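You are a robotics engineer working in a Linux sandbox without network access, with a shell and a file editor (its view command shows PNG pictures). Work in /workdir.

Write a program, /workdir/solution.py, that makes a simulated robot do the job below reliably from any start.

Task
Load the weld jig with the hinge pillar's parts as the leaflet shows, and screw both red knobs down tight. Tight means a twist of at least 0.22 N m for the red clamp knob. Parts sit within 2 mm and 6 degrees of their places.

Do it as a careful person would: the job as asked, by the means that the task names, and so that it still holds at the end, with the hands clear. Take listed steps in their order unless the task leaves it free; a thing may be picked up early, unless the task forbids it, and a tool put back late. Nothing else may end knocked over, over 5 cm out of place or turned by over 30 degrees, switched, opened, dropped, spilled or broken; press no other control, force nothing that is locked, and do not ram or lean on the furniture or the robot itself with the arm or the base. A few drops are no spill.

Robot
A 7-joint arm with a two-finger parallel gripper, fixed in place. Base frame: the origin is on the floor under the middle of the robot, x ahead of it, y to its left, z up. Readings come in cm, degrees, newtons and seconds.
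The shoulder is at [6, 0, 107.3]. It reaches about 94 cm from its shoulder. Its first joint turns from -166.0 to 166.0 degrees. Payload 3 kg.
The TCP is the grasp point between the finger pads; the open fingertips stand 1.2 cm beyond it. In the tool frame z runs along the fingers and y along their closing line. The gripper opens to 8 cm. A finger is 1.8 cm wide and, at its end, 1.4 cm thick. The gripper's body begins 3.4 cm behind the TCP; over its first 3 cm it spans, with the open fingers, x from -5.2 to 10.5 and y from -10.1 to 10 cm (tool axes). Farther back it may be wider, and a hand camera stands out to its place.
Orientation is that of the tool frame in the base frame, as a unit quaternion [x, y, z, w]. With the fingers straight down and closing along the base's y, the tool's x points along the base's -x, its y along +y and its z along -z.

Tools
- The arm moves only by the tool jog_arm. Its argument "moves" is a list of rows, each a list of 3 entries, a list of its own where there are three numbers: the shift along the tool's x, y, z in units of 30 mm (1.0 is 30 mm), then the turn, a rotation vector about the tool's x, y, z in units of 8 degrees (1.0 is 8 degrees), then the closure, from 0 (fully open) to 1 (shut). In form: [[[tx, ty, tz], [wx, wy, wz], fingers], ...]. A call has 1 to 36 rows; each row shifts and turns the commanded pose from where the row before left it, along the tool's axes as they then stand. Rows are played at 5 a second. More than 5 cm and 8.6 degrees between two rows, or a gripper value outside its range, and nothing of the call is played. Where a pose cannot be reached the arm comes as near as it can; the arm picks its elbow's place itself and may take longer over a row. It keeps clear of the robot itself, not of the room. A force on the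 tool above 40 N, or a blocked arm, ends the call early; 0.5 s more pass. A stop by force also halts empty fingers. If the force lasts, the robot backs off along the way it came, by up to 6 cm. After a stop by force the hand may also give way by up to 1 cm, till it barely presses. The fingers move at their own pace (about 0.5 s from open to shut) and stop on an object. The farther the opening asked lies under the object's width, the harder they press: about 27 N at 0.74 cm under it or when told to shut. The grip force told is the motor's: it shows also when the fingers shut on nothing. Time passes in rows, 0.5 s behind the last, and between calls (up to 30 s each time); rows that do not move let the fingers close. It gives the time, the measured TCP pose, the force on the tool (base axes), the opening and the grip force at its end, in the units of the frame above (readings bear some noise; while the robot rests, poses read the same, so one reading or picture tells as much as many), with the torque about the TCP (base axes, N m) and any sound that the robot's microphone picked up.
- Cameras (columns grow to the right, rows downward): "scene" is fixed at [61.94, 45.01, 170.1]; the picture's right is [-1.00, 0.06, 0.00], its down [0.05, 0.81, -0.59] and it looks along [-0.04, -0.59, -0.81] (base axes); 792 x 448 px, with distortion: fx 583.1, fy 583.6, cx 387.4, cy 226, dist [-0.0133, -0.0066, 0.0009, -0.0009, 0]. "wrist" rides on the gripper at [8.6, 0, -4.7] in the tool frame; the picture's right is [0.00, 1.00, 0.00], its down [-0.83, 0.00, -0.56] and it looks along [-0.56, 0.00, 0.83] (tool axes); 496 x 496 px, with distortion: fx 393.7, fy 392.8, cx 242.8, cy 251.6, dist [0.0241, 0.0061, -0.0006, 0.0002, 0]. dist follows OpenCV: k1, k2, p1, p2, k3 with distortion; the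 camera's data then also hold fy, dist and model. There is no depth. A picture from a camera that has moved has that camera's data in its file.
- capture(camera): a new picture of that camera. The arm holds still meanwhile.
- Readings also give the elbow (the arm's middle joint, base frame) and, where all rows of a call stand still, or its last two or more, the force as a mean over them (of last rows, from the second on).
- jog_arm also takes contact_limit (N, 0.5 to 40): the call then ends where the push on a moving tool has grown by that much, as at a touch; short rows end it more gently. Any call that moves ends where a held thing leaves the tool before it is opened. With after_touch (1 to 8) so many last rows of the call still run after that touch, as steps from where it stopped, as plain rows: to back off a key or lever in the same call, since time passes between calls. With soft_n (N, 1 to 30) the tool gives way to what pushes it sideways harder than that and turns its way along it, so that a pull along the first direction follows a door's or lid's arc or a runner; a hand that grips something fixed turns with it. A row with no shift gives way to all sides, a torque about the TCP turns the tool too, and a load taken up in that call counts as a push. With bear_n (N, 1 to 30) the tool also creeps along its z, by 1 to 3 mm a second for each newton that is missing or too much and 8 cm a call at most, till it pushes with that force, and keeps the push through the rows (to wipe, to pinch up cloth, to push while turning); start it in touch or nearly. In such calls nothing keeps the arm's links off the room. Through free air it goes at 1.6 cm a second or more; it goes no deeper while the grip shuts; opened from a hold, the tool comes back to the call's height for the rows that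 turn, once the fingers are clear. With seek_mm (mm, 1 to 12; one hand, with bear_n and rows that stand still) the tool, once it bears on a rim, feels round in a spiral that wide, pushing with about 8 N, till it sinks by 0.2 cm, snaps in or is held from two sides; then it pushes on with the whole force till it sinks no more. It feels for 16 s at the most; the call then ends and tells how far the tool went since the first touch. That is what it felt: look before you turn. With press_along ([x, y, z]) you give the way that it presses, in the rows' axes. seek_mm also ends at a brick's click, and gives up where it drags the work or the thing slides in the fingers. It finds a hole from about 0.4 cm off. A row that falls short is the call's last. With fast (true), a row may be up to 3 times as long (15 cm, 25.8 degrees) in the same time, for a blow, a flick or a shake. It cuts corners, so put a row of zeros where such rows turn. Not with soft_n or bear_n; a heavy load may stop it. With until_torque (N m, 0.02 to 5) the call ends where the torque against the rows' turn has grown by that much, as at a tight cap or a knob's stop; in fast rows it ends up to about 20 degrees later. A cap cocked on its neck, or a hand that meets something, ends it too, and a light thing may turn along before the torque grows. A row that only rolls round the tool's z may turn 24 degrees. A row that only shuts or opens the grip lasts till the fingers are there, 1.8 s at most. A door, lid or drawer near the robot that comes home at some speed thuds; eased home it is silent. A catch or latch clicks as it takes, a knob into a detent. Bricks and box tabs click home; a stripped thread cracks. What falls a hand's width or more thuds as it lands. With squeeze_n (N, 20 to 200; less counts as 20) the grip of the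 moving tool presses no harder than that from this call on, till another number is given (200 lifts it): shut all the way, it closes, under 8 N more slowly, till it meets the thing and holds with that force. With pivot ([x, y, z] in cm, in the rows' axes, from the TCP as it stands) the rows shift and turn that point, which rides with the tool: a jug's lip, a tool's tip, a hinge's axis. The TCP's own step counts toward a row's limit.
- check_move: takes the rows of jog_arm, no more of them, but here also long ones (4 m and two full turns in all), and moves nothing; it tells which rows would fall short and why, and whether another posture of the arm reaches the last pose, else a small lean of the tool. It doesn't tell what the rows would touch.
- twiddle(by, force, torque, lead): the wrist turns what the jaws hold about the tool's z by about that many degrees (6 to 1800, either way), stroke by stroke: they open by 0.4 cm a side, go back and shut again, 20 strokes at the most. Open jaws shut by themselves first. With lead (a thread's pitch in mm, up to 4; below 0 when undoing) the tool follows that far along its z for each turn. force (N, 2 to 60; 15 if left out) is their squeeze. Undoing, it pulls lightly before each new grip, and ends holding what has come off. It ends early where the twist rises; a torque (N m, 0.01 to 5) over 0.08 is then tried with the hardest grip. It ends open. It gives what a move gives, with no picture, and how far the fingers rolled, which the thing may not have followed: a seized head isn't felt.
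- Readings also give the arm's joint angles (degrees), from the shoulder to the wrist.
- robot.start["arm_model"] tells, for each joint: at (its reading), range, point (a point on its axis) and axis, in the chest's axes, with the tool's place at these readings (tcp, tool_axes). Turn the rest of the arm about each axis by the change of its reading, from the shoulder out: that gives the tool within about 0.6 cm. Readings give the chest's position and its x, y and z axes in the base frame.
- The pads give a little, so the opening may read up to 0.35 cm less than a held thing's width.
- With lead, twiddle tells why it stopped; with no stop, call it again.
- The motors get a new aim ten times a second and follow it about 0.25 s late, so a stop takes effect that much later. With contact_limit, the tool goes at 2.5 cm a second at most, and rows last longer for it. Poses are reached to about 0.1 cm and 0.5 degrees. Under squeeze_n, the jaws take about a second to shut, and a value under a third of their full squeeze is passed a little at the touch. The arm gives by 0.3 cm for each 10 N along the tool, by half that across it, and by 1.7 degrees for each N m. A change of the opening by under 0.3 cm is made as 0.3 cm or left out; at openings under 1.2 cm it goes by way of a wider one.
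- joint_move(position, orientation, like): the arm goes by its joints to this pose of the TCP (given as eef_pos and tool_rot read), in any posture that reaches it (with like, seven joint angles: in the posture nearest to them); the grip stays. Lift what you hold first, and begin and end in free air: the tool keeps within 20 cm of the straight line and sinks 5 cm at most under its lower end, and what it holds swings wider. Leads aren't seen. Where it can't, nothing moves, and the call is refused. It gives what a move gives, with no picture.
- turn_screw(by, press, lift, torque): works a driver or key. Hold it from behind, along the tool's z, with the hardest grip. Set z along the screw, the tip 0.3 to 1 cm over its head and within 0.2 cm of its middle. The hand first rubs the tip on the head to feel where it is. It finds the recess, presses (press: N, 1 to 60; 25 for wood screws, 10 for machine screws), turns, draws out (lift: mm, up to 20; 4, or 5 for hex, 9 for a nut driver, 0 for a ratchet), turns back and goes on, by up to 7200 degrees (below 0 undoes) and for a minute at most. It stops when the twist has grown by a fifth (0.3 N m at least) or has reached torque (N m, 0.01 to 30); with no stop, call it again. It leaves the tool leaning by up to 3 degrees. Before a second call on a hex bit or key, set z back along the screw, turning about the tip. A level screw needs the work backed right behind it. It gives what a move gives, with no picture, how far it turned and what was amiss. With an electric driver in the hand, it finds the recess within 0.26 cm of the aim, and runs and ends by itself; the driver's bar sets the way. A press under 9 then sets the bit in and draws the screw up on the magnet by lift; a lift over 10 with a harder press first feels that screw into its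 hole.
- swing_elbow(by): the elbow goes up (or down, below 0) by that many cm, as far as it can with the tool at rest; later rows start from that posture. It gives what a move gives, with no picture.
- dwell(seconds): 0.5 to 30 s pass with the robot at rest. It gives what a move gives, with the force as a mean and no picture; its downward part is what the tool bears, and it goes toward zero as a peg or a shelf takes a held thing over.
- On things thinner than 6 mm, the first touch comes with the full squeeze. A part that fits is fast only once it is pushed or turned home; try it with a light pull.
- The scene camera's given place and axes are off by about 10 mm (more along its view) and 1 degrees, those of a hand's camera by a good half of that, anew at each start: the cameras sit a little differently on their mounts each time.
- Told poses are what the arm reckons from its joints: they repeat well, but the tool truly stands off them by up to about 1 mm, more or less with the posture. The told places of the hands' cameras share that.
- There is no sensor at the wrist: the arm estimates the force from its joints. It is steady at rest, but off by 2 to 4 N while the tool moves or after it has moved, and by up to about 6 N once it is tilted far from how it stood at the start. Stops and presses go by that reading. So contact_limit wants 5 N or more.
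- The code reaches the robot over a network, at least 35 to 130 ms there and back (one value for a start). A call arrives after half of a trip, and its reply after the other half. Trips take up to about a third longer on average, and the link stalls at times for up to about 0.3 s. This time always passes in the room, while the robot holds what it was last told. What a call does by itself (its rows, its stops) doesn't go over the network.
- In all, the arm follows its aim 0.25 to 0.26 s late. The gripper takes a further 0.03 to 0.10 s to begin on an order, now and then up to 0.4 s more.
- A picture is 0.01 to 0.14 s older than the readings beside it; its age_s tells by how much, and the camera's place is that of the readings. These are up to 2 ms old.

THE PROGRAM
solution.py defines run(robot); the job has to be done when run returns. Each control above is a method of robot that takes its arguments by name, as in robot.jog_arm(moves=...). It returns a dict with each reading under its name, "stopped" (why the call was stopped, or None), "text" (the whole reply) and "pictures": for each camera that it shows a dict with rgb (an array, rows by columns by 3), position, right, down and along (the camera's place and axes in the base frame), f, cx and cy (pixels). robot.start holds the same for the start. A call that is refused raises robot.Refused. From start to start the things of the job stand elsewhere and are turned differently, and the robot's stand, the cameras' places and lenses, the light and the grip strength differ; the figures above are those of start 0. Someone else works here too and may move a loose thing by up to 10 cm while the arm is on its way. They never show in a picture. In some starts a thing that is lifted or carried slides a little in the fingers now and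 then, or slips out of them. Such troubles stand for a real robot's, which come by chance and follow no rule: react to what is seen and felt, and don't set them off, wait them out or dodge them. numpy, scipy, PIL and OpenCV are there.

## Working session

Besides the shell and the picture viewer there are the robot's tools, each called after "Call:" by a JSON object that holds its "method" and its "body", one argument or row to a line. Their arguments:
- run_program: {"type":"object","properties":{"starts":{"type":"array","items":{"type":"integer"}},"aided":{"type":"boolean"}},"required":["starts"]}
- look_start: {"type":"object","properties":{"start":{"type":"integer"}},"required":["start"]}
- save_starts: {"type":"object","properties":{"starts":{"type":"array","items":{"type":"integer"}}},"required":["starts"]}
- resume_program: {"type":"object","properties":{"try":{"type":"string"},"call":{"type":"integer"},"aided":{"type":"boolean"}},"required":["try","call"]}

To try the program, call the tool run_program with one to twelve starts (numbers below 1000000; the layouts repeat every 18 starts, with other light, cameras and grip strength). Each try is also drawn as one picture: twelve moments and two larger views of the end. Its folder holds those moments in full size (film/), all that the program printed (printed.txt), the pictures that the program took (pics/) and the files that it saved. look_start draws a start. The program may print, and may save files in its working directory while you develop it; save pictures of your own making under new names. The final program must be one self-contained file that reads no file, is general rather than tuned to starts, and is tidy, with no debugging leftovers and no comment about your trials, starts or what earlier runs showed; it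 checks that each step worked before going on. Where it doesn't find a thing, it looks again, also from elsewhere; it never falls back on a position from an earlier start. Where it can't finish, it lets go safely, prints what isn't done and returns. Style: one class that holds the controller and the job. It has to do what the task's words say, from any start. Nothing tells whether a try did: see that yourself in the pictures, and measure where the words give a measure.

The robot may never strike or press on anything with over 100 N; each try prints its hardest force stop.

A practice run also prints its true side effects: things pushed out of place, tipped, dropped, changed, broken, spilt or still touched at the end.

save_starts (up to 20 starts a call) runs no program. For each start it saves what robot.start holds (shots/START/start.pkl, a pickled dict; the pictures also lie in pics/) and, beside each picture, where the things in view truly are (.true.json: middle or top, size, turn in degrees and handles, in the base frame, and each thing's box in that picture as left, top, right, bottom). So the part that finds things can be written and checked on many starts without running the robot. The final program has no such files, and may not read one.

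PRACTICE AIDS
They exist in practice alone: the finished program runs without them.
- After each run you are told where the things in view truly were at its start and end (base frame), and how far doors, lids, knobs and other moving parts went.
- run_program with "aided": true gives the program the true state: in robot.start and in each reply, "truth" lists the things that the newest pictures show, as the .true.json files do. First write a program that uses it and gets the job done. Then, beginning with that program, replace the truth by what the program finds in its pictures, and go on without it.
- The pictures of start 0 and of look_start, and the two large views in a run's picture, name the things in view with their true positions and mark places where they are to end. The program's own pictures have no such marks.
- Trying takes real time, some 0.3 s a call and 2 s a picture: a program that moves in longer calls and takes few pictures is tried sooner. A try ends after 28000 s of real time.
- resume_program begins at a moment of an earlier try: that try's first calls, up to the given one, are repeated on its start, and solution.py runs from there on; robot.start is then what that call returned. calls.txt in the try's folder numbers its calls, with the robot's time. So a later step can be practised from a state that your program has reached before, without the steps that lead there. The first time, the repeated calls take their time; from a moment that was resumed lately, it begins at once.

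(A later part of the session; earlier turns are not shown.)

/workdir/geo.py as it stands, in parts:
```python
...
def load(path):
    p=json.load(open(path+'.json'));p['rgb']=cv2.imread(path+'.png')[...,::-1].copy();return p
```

View /workdir/tmp/a.png

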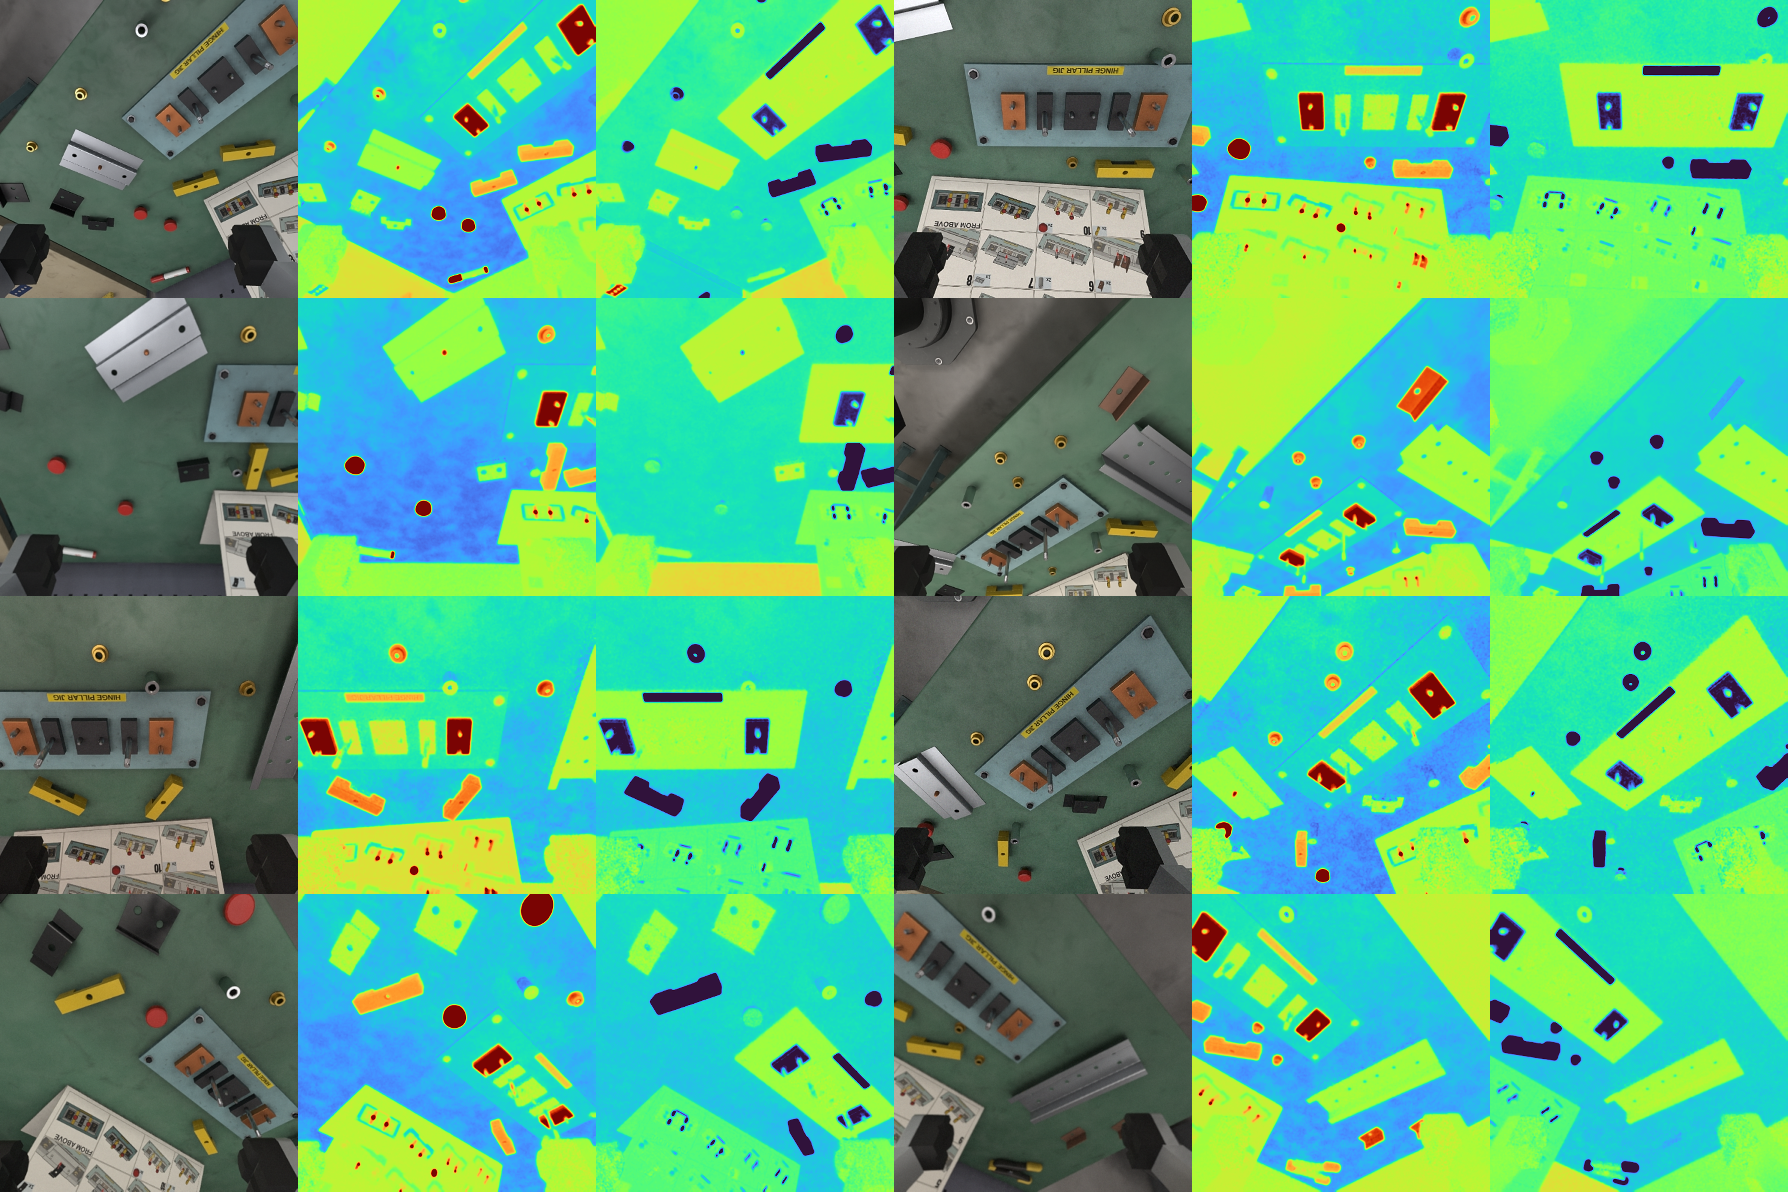

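```bash
cd /workdir; ls; cat geo.py; cat base.py; cat meas.py; cat mont.py lv.py
```

```text
base.py
c1.py
geo.py
lv.py
m1.py
m2.py
m3.py
m4.py
m5.py
meas.py
mont.py
pics
runs
shots
solution.py
start0
tmp
import numpy as np, cv2, json
def rays(p,uv):
    K=np.array([[p['f'],0,p['cx']],[0,p.get('fy',p['f']),p['cy']],[0,0,1.]])
    n=cv2.undistortPoints(np.array(uv,float).reshape(-1,1,2),K,np.array(p['dist'],float)).reshape(-1,2)
    return n[:,:1]*np.array(p['right'])+n[:,1:]*np.array(p['down'])+np.array(p['along'])
def onz(p,uv,z):
    r=rays(p,uv);o=np.array(p['position']);return o+r*((z-o[2])/r[:,2:])
def proj(p,X):
    X=np.atleast_2d(X)-np.array(p['position'])
    x=X@np.array(p['right']);y=X@np.array(p['down']);z=X@np.array(p['along']);x=x/z;y=y/z
    k1,k2,p1,p2,k3=p['dist'];r=x*x+y*y;g=1+k1*r+k2*r*r+k3*r**3
    return np.c_[p['f']*(x*g+2*p1*x*y+p2*(r+2*x*x))+p['cx'],p.get('fy',p['f'])*(y*g+p1*(r+2*y*y)+2*p2*x*y)+p['cy']]
def load(path):
    p=json.load(open(path+'.json'));p['rgb']=cv2.imread(path+'.png')[...,::-1].copy();return p
import numpy as np, pickle
from scipy.spatial.transform import Rotation as Rot
def tool(az,pitch=0):
    a=np.radians(az)
    x=-np.array([np.cos(a),np.sin(a),0]);z=np.array([0,0,-1.]);y=np.cross(z,x)
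    return Rot.from_matrix(np.c_[x,y,z])*Rot.from_euler('y',-pitch,degrees=True)
class C:
    def __init__(s,robot,az=0,g=0.0):
        s.r=robot; s.last=robot.start; s.g=g; s.az=az; s.pitch=0; s.log=[]
    def pose(s):
        return np.array(s.last['eef_pos']),Rot.from_quat(s.last['tool_rot'])
    def show(s,tag=''):
        l=s.last;print(tag,'t',l['time_s'],l['eef_pos'],l['tool_rot'],'F',l['force'],'M',l['moment'],'gap',l['finger_gap'],l['finger_force'],l['stopped'],[x for x in l['text'].split('\n') if x.split(':')[0] not in ('time_s','eef_pos','tool_rot','force','moment','finger_gap','finger_force','joint angles','elbow','chest position','chest axes') and not x.startswith('joints allow')])
    def jog(s,rows,tag='',**kw):
        s.last=s.r.jog_arm(moves=rows,**kw);s.show(tag)
    def grip(s,gap,**kw):
        s.g=1-gap/8;s.jog([[[0,0,0],[0,0,0],s.g]]*2,'grip %s'%gap,**kw)
    def go(s,p,az=None,pitch=None,step=4,**kw):
        az=s.az if az is None else az;pitch=s.pitch if pitch is None else pitch
        p0,R0=s.pose(); p=np.array(p,float)
        n=int(max(1,np.ceil(np.linalg.norm(p-p0)/step),np.ceil((abs(az-s.az)+abs(pitch-s.pitch))/7.5)))
        rows=[];Rc=R0
        for i in range(n):
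            t=(i+1)/n;Rn=tool(s.az+(az-s.az)*t,s.pitch+(pitch-s.pitch)*t)
            rows.append([list(Rc.inv().apply((p-p0)/n)/3),list((Rc.inv()*Rn).as_rotvec(degrees=True)/8),s.g]); Rc=Rn
        for i in range(0,len(rows),36):
            s.last=s.r.jog_arm(moves=rows[i:i+36],**kw)
        p1,R1=s.pose(); s.az=az; s.pitch=pitch
        s.show('go %s err %s %s'%(np.round(p,2),np.round(p1-p,2),np.round((R1*Rc.inv()).as_rotvec(degrees=True),2)))
    def snap(s,tag,cam='wrist'):
        pic=s.r.capture(camera=cam)['pictures'][cam]
        s.log.append(dict(tag=tag,pic=pic,last={k:v for k,v in s.last.items() if k!='pictures'}))
        pickle.dump(s.log,open('log.pkl','wb'))
import numpy as np, cv2, pickle
from scipy.spatial.transform import Rotation as Rot
from scipy.optimize import least_squares
from scipy.ndimage import map_coordinates
def T_(R=None,p=(0,0,0)):
    T=np.eye(4)
    if R is not None: T[:3,:3]=R
    T[:3,3]=p; return T
def exp(v): return T_(Rot.from_rotvec(v[3:]).as_matrix(),v[:3])
def planar(x,y,z,yaw): return T_(Rot.from_euler('z',yaw,degrees=True).as_matrix(),(x,y,z))
def ap(T,P): return P@T[:3,:3].T+T[:3,3]
def camT(p):
    R=np.c_[p['right'],p['down'],p['along']];U,_,V=np.linalg.svd(R);return T_(U@V,p['position'])
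def pix(p,X):
    x=X[:,0]/X[:,2];y=X[:,1]/X[:,2]
    k1,k2,p1,p2,k3=p['dist'];r=x*x+y*y;g=1+k1*r+k2*r*r+k3*r**3
    return np.c_[p['f']*(x*g+2*p1*x*y+p2*(r+2*x*x))+p['cx'],p['fy']*(y*g+p1*(r+2*y*y)+2*p2*x*y)+p['cy']]
# model: dict(boxes=[(x0,x1,y0,y1,z0,z1)], cyls=[(x,y,r,z0,z1)], rings=[(x,y,r,z)])
def inside(m,P,e=0):
    k=np.zeros(len(P),bool)
    for b in m['boxes']:
        b=np.reshape(b,(3,2));k|=((P>b[:,0]+e)&(P<b[:,1]-e)).all(1)
    return k
def samples(m,eye,ref):
    P=[];T=[];Q=[]
    for b,b0 in zip(m['boxes'],ref['boxes']):
        b=np.reshape(b,(3,2));b0=np.reshape(b0,(3,2))
        for a in range(3):
            L=b0[a,1]-b0[a,0]
            if L<0.45: continue
            n=int(np.clip(L/0.25,2,40));t=(np.arange(n)+.7)/(n+.4)
            i,j=(a+1)%3,(a+2)%3
            for u in b[i]:
                for v in b[j]:
                    q=np.zeros((n,3));q[:,a]=b[a,0]+t*(b[a,1]-b[a,0]);q[:,i]=u;q[:,j]=v
                    P.append(q);T.append(np.tile(np.eye(3)[a],(n,1)));Q.append(np.full(n,a))
    a=np.arange(32)*np.pi/16
    for x,y,r,z in m['rings']:
        P.append(np.c_[x+r*np.cos(a),y+r*np.sin(a),z+0*a]);T.append(np.c_[-np.sin(a),np.cos(a),0*a]);Q.append(np.full(32,3))
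    for (x,y,r,z0,z1),c0 in zip(m['cyls'],ref['cyls']):
        d=eye[:2]-[x,y];an=np.arctan2(d[1],d[0]);h=np.arccos(min(1,r/np.hypot(*d)));n=int(max(2,(c0[4]-c0[3])/.2))
        for s in(-1,1):
            z=z0+(z1-z0)*(np.arange(n)+.7)/(n+.4)
            P.append(np.c_[x+r*np.cos(an+s*h)+0*z,y+r*np.sin(an+s*h)+0*z,z]);T.append(np.tile([0,0,1.],(n,1)));Q.append(np.full(n,4))
    return np.vstack(P),np.vstack(T),np.concatenate(Q)
def hidden(m,P,eye,e=0.012):
    D=eye-P;D[np.abs(D)<1e-9]=1e-9;k=np.zeros(len(P),bool)
    for b in m['boxes']:
        b=np.reshape(b,(3,2));t0=(b[:,0]+e-P)/D;t1=(b[:,1]-e-P)/D
        lo=np.minimum(t0,t1).max(1);hi=np.maximum(t0,t1).min(1);k|=(hi>lo)&(hi>0)&(lo<1)
    for x,y,r,z0,z1 in m['cyls']:
        o=P[:,:2]-[x,y];A=(D[:,:2]**2).sum(1);B=(o*D[:,:2]).sum(1);C=(o*o).sum(1)-(r-e)**2
        q=B*B-A*C;s=np.sqrt(np.maximum(q,0));t0=(z0+e-P[:,2])/D[:,2];t1=(z1-e-P[:,2])/D[:,2]
        lo=np.maximum((-B-s)/A,np.minimum(t0,t1));hi=np.minimum((-B+s)/A,np.maximum(t0,t1));k|=(q>0)&(hi>lo)&(hi>0)
    return k
def visible(m,P,Q,eye):
    ok=~hidden(m,P,eye)
    for a in range(3):
        k=Q==a;i,j=(a+1)%3,(a+2)%3;c=0
        for u in(-1,1):
            for v in (-1,1):
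                d=np.zeros(3);d[i]=u*.005;d[j]=v*.005;c=c+inside(m,P[k]+d)
        ok[k]&=(c==1)
    return ok
def search(img,uv,n,rng,thr=2.5):
    s=np.arange(-rng-1.5,rng+1.51,.5);t=n[:,::-1]*[1,-1];pr=0
    for w in(-1,0,1):
        q=(uv+w*t)[:,None]+s[None,:,None]*n[:,None]
        pr=pr+cv2.remap(img,q[...,0].astype('f4'),q[...,1].astype('f4'),cv2.INTER_CUBIC)/3
    g=np.linalg.norm(pr[:,3:]-pr[:,:-3],axis=2)/1.5;s=(s[3:]+s[:-3])/2
    pk=(g[:,1:-1]>=g[:,:-2])&(g[:,1:-1]>g[:,2:])
    sc=np.where(pk,np.sqrt(g[:,1:-1])*np.exp(-.5*(s[1:-1]/(.8*rng))**2),0);i=sc.argmax(1)+1;r=np.arange(len(i))
    a,b,c=g[r,i-1],g[r,i],g[r,i+1]
    return s[i]+.25*(a-c)/np.minimum(a-2*b+c,-1e-6),(sc.max(1)>0)&(b>thr),b
def fit(pics,model,dims,pose,he,free,freepose=(0,1,3),freehe=False,sched=(8,6,4,3,2,2),fixhe=None):
    dims=dict(dims);pose=np.array(pose,float);he=np.array(he,float);ref=model(dims)
    imgs=[cv2.GaussianBlur(p['rgb'].astype('f4'),(0,0),.5) for p in pics];cams=[camT(p) for p in pics]
    def unpack(x):
        d=dict(dims);d.update(zip(free,x));k=len(free);po=pose.copy();po[list(freepose)]=x[k:k+len(freepose)];k+=len(freepose)
        return d,po,(x[k:k+6] if freehe else he),x[k+6*freehe:].reshape(-1,3)
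    x=np.r_[[dims[k] for k in free],pose[list(freepose)],he if freehe else [],np.zeros(3*len(pics))]
    def view(x,i,m=None):
        d,po,h,off=unpack(x);m=m or model(d);M=np.linalg.inv(T_(None,off[i])@cams[i]@exp(h))@planar(*po);eye=np.linalg.inv(M)[:3,3]
        return m,M,eye,samples(m,eye,ref)
    for rng in sched:
        cor=[]
        for i,p in enumerate(pics):
            m,M,eye,(P,T,Q)=view(x,i);uv=pix(p,ap(M,P));t=pix(p,ap(M,P+.01*T))-uv;t/=np.linalg.norm(t,axis=1,keepdims=True)+1e-12
            n=np.c_[-t[:,1],t[:,0]]
            ok=visible(m,P,Q,eye)&(uv>6).all(1)&(uv<490).all(1)&~((uv[:,1]>390)&(np.abs(uv[:,0]-245)>150))
            k=np.where(ok)[0];d,f,b=search(imgs[i],uv[k],n[k],rng);k=k[f]
            cor.append((k,uv[k]+d[f,None]*n[k],n[k],np.minimum(b[f]/12,1)**.5))
        def res(x):
            r=[];m=model(unpack(x)[0])
            for i,p in enumerate(pics):
                _,M,eye,(P,T,Q)=view(x,i,m);k,q,n,w=cor[i];r.append(w*((pix(p,ap(M,P[k]))-q)*n).sum(1))
            return np.concatenate(r)
        for it in range(2):
            r=res(x);J=np.zeros((len(r),len(x)));no=len(x)-3*len(pics)
            for j in range(no):
                y=x.copy();y[j]+=1e-4;J[:,j]=(res(y)-r)/1e-4
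            ed=np.cumsum([0]+[len(c[0]) for c in cor])
            for a in range(3):
                y=x.copy();y[no+a::3]+=1e-4;g=(res(y)-r)/1e-4
                for i in range(len(pics)): J[ed[i]:ed[i+1],no+3*i+a]=g[ed[i]:ed[i+1]]
            w=1/(1+(r/(.2*rng))**2);H=J.T@(J*w[:,None]);g=J.T@(w*r);lam=np.r_[np.full(no,1e-2),np.full(3*len(pics),(rng**2)*1500)]
            H+=np.diag(lam);g[no:]+=lam[no:]*x[no:];x=x-np.linalg.solve(H,g)
    d,po,h,off=unpack(x);r=res(x)
    print('n',len(r),'med',np.median(np.abs(r)).round(3),'pose',po.round(3),'he',np.round(h[:3],3),np.degrees(h[3:]).round(3))
    print({k:round(float(d[k]),3) for k in free});print('off sd',off.std(0).round(3))
    outs=[]
    for i,p in enumerate(pics):
        m,M,eye,(P,T,Q)=view(x,i);uv=pix(p,ap(M,P))[visible(m,P,Q,eye)]
        lo=np.clip(uv.min(0)-15,0,495).astype(int);hi=np.clip(uv.max(0)+15,0,495).astype(int);sc=750/max(hi-lo)
        im=cv2.warpAffine(p['rgb'][...,::-1],np.array([[sc,0,-lo[0]*sc],[0,sc,-lo[1]*sc]]),(750,750),flags=cv2.INTER_CUBIC)
        im=(255*(im/255.)**.7).astype('u1')
        for q in (uv-lo)*sc: cv2.circle(im,(int(q[0]*16),int(q[1]*16)),18,(255,0,255),-1,cv2.LINE_AA,4)
        outs.append(im)
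    return d,po,h,off,outs
def jig(d):
    B=[(-d['L'],d['L'],-d['W'],d['W'],0,d['H'])];C=[];R=[];z=d['H2']
    B.append((-d['c'],d['c'],-d['bw'],d['bw'],d['H']-.01,z))
    for s in(-1,1):
        for x,h,w in((d['nx'],d['nh'],d['nw']),(d['sx'],d['sh'],d['bw'])): B.append((s*x-h,s*x+h,-w,w,d['H']-.01,z))
        C.append((s*d['stx'],0,d['sr'],z,d['sz']-.3));R.append((s*d['stx'],0,d['sr2'],d['sz']))
        C.append((s*d['px'],0,d['pr'],z,d['pz']-.6));R.append((s*d['px'],0,d['pr2'],d['pz']))
        for t in(-1,1):
            C.append((s*d['qx'],t*d['qy'],d['qr'],z,d['qz']-.6));R.append((s*d['qx'],t*d['qy'],d['pr2'],d['qz']))
    return dict(boxes=B,cyls=C,rings=R)
import cv2,numpy as np,glob,sys
def mont(ims,cols,out,scale=1):
    ims=[cv2.resize(i,None,fx=scale,fy=scale,interpolation=cv2.INTER_CUBIC) if scale!=1 else i for i in ims]
    h=max(i.shape[0] for i in ims);w=max(i.shape[1] for i in ims)
    ims=[cv2.copyMakeBorder(i,0,h-i.shape[0],0,w-i.shape[1],0) for i in ims]
    while len(ims)%cols: ims.append(np.zeros_like(ims[0]))
    cv2.imwrite(out,np.vstack([np.hstack(ims[k:k+cols]) for k in range(0,len(ims),cols)]))
if __name__=='__main__':
    run,cols,scale=sys.argv[1],int(sys.argv[2]),float(sys.argv[3])
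    fs=sorted(glob.glob(f'runs/{run}*/pics/*_wrist.png'))
    ims=[]
    for k in sys.argv[4:]:
        f=fs[int(k[1:])] if k[0]=='i' else [x for x in fs if int(x.split('/')[-1].split('_')[0])==int(k)][0]
        im=cv2.imread(f);cv2.putText(im,f.split('/')[-1].split('_')[0],(3,14),0,.5,(0,255,255),1);ims.append(im)
    mont(ims,cols,'tmp/a.png',scale)
import pickle,cv2,numpy as np,sys,glob
from mont import mont
L=pickle.load(open(glob.glob(f'runs/{sys.argv[1]}*/log.pkl')[0],'rb'))
ks=[int(k) for k in sys.argv[4:]] or range(len(L))
ims=[]
for k in ks:
    im=L[k]['pic']['rgb'][...,::-1].copy()
    if im.shape[1]>500: im=im[:,150:646].copy()
    cv2.putText(im,f"{k} {L[k]['tag']}",(3,14),0,.5,(0,255,255),1);ims.append(im)
mont(ims,int(sys.argv[2]),'tmp/a.png',float(sys.argv[3]))
```

View /workdir/start0/pics/000_scene.png

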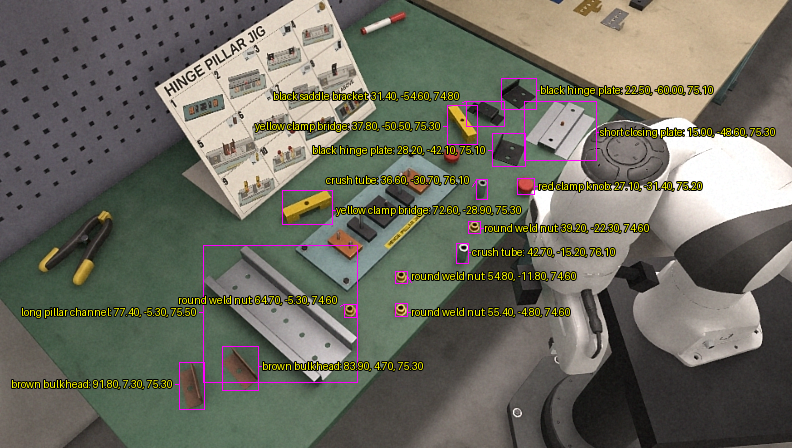

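```bash
cd /workdir; cat m2.py | head -60; cat m3.py | head -120; ls runs shots; python3 lv.py 006 8 0.5; python3 - <<'E'
import json,pickle
for s in (0,):
    t=json.load(open(f'shots/{s}/pics/000_scene.true.json'));print(json.dumps(t)[:1500])
st=pickle.load(open('shots/0/start.pkl','rb'));print(st.keys());print(st['arm_model'])
E
```

```text
from meas import *
from mont import mont
L=pickle.load(open('runs/006_start13/log.pkl','rb'))
P=lambda t:[l['pic'] for l in L if l['tag']==t]
d=dict(L=17.6,W=7,H=1,H2=2,c=2.6,bw=3,nx=10.7,nh=1.85,nw=3,sx=5.85,sh=1.2,stx=5.85,sr=.4,sz=8.8,sr2=.3,px=1.6,pr=.4,pz=3.6,pr2=.18,qx=10.7,qy=1.6,qr=.4,qz=3.7)
d,po,he,off,o=fit(P('jig'),jig,d,(54.35,6.7,74,90),np.zeros(6),[],(0,1,3),True,sched=(10,8,6,4))
d,po,he,off,o=fit(P('jig'),jig,d,po,he,list(d),(0,1,3),True,sched=(4,3,2,2,1.5))
print(off.round(3))
pickle.dump((d,po,he),open('tmp/jig.pkl','wb'))
mont([o[i] for i in (0,3,9,12)],2,'tmp/a.png',1)
from meas import *
from mont import mont
L=pickle.load(open('runs/006_start13/log.pkl','rb'))
P=lambda t:[l['pic'] for l in L if l['tag']==t]
_,_,he=pickle.load(open('tmp/jig.pkl','rb'))
def chan(d):
    B=[(-d['L'],d['L'],-d['w'],d['w'],0,d['t'])]
    for s in(-1,1):
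        B.append((-d['L'],d['L'],*sorted((s*d['w'],s*(d['w']-d['t']))),0,d['h']))
        B.append((-d['L'],d['L'],*sorted((s*d['W'],s*(d['w']-d['t']))),d['h']-d['t'],d['h']))
    R=[(s*x,y,r,d['t']) for s in(-1,1) for x,y,r in((1.6,0,d['r1']),(5.8,0,d['r2']),(10.6,1.6,d['r3']),(10.6,-1.6,d['r3']))]
    return dict(boxes=B,cyls=[],rings=R)
def ell(d,ys):
    return dict(boxes=[(-d['a'],d['a'],-d['b'],d['b'],0,d['t']),(d['a']-d['t'],d['a'],-d['b'],d['b'],0,d['h'])],cyls=[],rings=[(d['x'],y,d['r'],d['t']) for y in ys])
def close(d):
    B=[(-d['L'],d['L'],-d['w'],d['w'],d['h']-d['t'],d['h'])]
    for s in(-1,1):
        B.append((-d['L'],d['L'],*sorted((s*d['w'],s*(d['w']-d['t']))),0,d['h']))
        B.append((-d['L'],d['L'],*sorted((s*d['W'],s*(d['w']-d['t']))),0,d['t']))
    return dict(boxes=B,cyls=[(0,0,d['pr'],d['h'],d['h']+.5)],rings=[(s*d['x'],0,d['r'],d['h']) for s in(-1,1)]+[(0,0,d['pr2'],d['pz'])])
def saddle(d):
    m=close(dict(d,pr=0,pr2=0,pz=0,x=0));m['cyls']=[];m['rings']=[(0,0,d['r'],d['h'])];return m
def bridge(d):
    B=[(-d['a'],d['a'],-d['b'],d['b'],d['g'],d['h'])]+[(-d['a'],d['a'],*sorted((s*d['b'],s*d['c'])),0,d['h']) for s in(-1,1)]
    return dict(boxes=B,cyls=[],rings=[(0,0,d['r'],d['h']),(0,0,d['r2'],d['h']-.1)])
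tube=lambda d:dict(boxes=[],cyls=[(0,0,d['R'],0,d['h'])],rings=[(0,0,d['R'],d['h']),(0,0,d['r'],d['h']),(0,0,d['r2'],d['h']-.1)])
nut=lambda d:dict(boxes=[],cyls=[(0,0,d['R'],0,d['h']),(0,0,d['F'],0,d['t'])],rings=[(0,0,d['R'],d['h']),(0,0,d['r'],d['h']),(0,0,d['F'],d['t']),(0,0,d['F'],0)])
knob=lambda d:dict(boxes=[],cyls=[(0,0,d['R'],d['z0'],d['z1'])],rings=[(0,0,d['R'],d['z0']),(0,0,d['R'],d['z1']),(0,0,d['r'],d['h'])])
J=[('chan',chan,dict(L=14.5,w=3.6,W=5.2,h=3,t=.12,r1=.5,r2=.5,r3=.5),(50.1,38.3,74,1)),
('hinge',lambda d:ell(d,(-1.6,1.6)),dict(a=2.85,b=3.1,t=.25,h=2.2,x=-.3,r=.47),(38.9,-19,74,-13)),
('bulk',lambda d:ell(d,(0,)),dict(a=1.35,b=3.4,t=.2,h=2.6,x=-.1,r=.47),(40.4,48.5,74,-45)),
('close',close,dict(L=7.8,w=2.1,W=5.2,h=1.5,t=.12,x=5.8,r=.47,pr=.38,pr2=.18,pz=2.6),(53.7,-25.3,74,21)),
('saddle',saddle,dict(L=1.7,w=2.35,W=4.2,h=1.6,t=.15,r=.47),(44.2,-44.5,74,90)),
('bridge',bridge,dict(a=1.1,b=5,c=2.5,g=1.5,h=2.6,r=.55,r2=.45),(68.3,18.5,74,62)),
('tube',tube,dict(R=.9,h=4.2,r=.58,r2=.46),(45.8,16.1,74,0)),
('nut',nut,dict(R=.8,h=1.3,r=.46,F=1.1,t=.25),(47.4,29.7,74,0)),
('knob',knob,dict(R=1.7,z0=1.1,z1=2.2,r=1.5,h=2.4),(40.7,-29.5,74,0))]
O=[]
for t,m,d,po in J:
    print('==',t,po);fp=(0,1) if t in('tube','nut','knob') else (0,1,3)
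    d,po,_,off,o=fit(P(t),m,d,po,he,[],fp,sched=(6,4))
    d,po,_,off,o=fit(P(t),m,d,po,he,list(d),fp,sched=(5,4,3,2,2,1.5))
    O+=[o[0],o[2]]
mont(O[:8],4,'tmp/a.png',.62);mont(O[8:],4,'tmp/b.png',.55)
runs:
002_start1
003_start0
004_start0
006_start13
007_start13
008_start13

shots:
0
1
10
1000
11
12
13
14
15
16
17
18
2
28
3
36
4
46
5
5003
6
7
8
9
{"time_s": 0.0, "things": [{"name": "long pillar channel", "centre": [77.4, -5.3, 75.5], "size": [29.0, 10.4, 3.0], "yaw": -45.0, "tilt": 0, "foot_top_z": [74.0, 77.0], "box": [203, 245, 357, 382]}, {"name": "black hinge plate", "centre": [28.2, -42.1, 75.1], "size": [5.7, 6.2, 2.2], "yaw": -29.0, "tilt": 0, "foot_top_z": [74.0, 76.2], "box": [492, 133, 525, 166]}, {"name": "brown bulkhead", "centre": [91.8, 7.3, 75.3], "size": [2.7, 6.8, 2.6], "yaw": -161.0, "tilt": 0, "foot_top_z": [74.0, 76.6], "box": [179, 362, 204, 409]}, {"name": "crush tube", "centre": [42.7, -15.2, 76.1], "size": [1.8, 1.8, 4.2], "yaw": 147.0, "tilt": 0, "foot_top_z": [74.0, 78.2], "box": [456, 243, 468, 263]}, {"name": "yellow clamp bridge", "centre": [72.6, -28.9, 75.3], "size": [2.2, 10.0, 2.6], "yaw": -64.0, "tilt": 0, "foot_top_z": [74.0, 76.6], "box": [282, 190, 332, 224]}, {"name": "black hinge plate", "centre": [22.5, -60.0, 75.1], "size": [5.7, 6.2, 2.2], "yaw": -51.0, "tilt": 0, "foot_top_z": [74.0, 76.2], "box": [501, 78, 536, 109]}, {"name": "brown bulkhead", "centre": [83.9, 4.7, 75.3], "size": [2.7, 6.8, 2.6], "yaw": -140.0, "tilt": 0, "foot_top_z": [74.0, 76.6], "box": [222, 346, 258, 390]}, {"name": "crush tube", "centre": [36.6, -30.7, 76.1], "size": [1.8, 1.8, 4.2], "yaw": -134.0, "tilt": 0, "foot_top_z": [74.0, 78.2], "box": [476, 179, 487, 199]}, {"name": "yellow clamp bridge", "centre": [37.8, -50.5, 75.3], "size": [2.2, 10.0, 2.6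], "yaw": -161.0, "tilt": 0, "foot_top_z": [74.0, 7
dict_keys(['stopped', 'text', 'time_s', 'eef_pos', 'tool_rot', 'force', 'moment', 'finger_gap', 'finger_force', 'joint angles', 'elbow', 'chest position', 'chest axes', 'pictures', 'arm_model'])
{'at': [24.29, -34.25, -3.68, 153.6, -2.36, 60.64, 22.42], 'range': [[-164.0, 164.0], [-99.0, 99.0], [-164.0, 164.0], [6.0, 174.0], [-164.0, 164.0], [-33.0, 179.0], [-209.0, 119.0]], 'point': [[6.0, 0.0, 0.0], [6.0, 0.0, 0.0], [-10.21, -7.32, 26.12], [-3.79, -5.0, 30.75], [31.01, 8.98, 19.1], [31.01, 8.98, 19.1], [39.14, 12.34, 8.39]], 'axis': [[0.0, 0.0, 1.0], [-0.4114, 0.9115, 0.0], [-0.5129, -0.2315, 0.8266], [-0.3621, 0.9314, 0.0361], [0.8055, 0.3322, -0.4907], [-0.3811, 0.9245, 0.0003], [-0.0006, 0.0001, -1.0]], 'slides': [False, False, False, False, False, False, False], 'tcp': [39.14, 12.34, -1.61], 'tool_axes': [[-1.0, 0.0003, 0.0006], [0.0003, 1.0, 0.0001], [-0.0006, 0.0001, -1.0]]}
```

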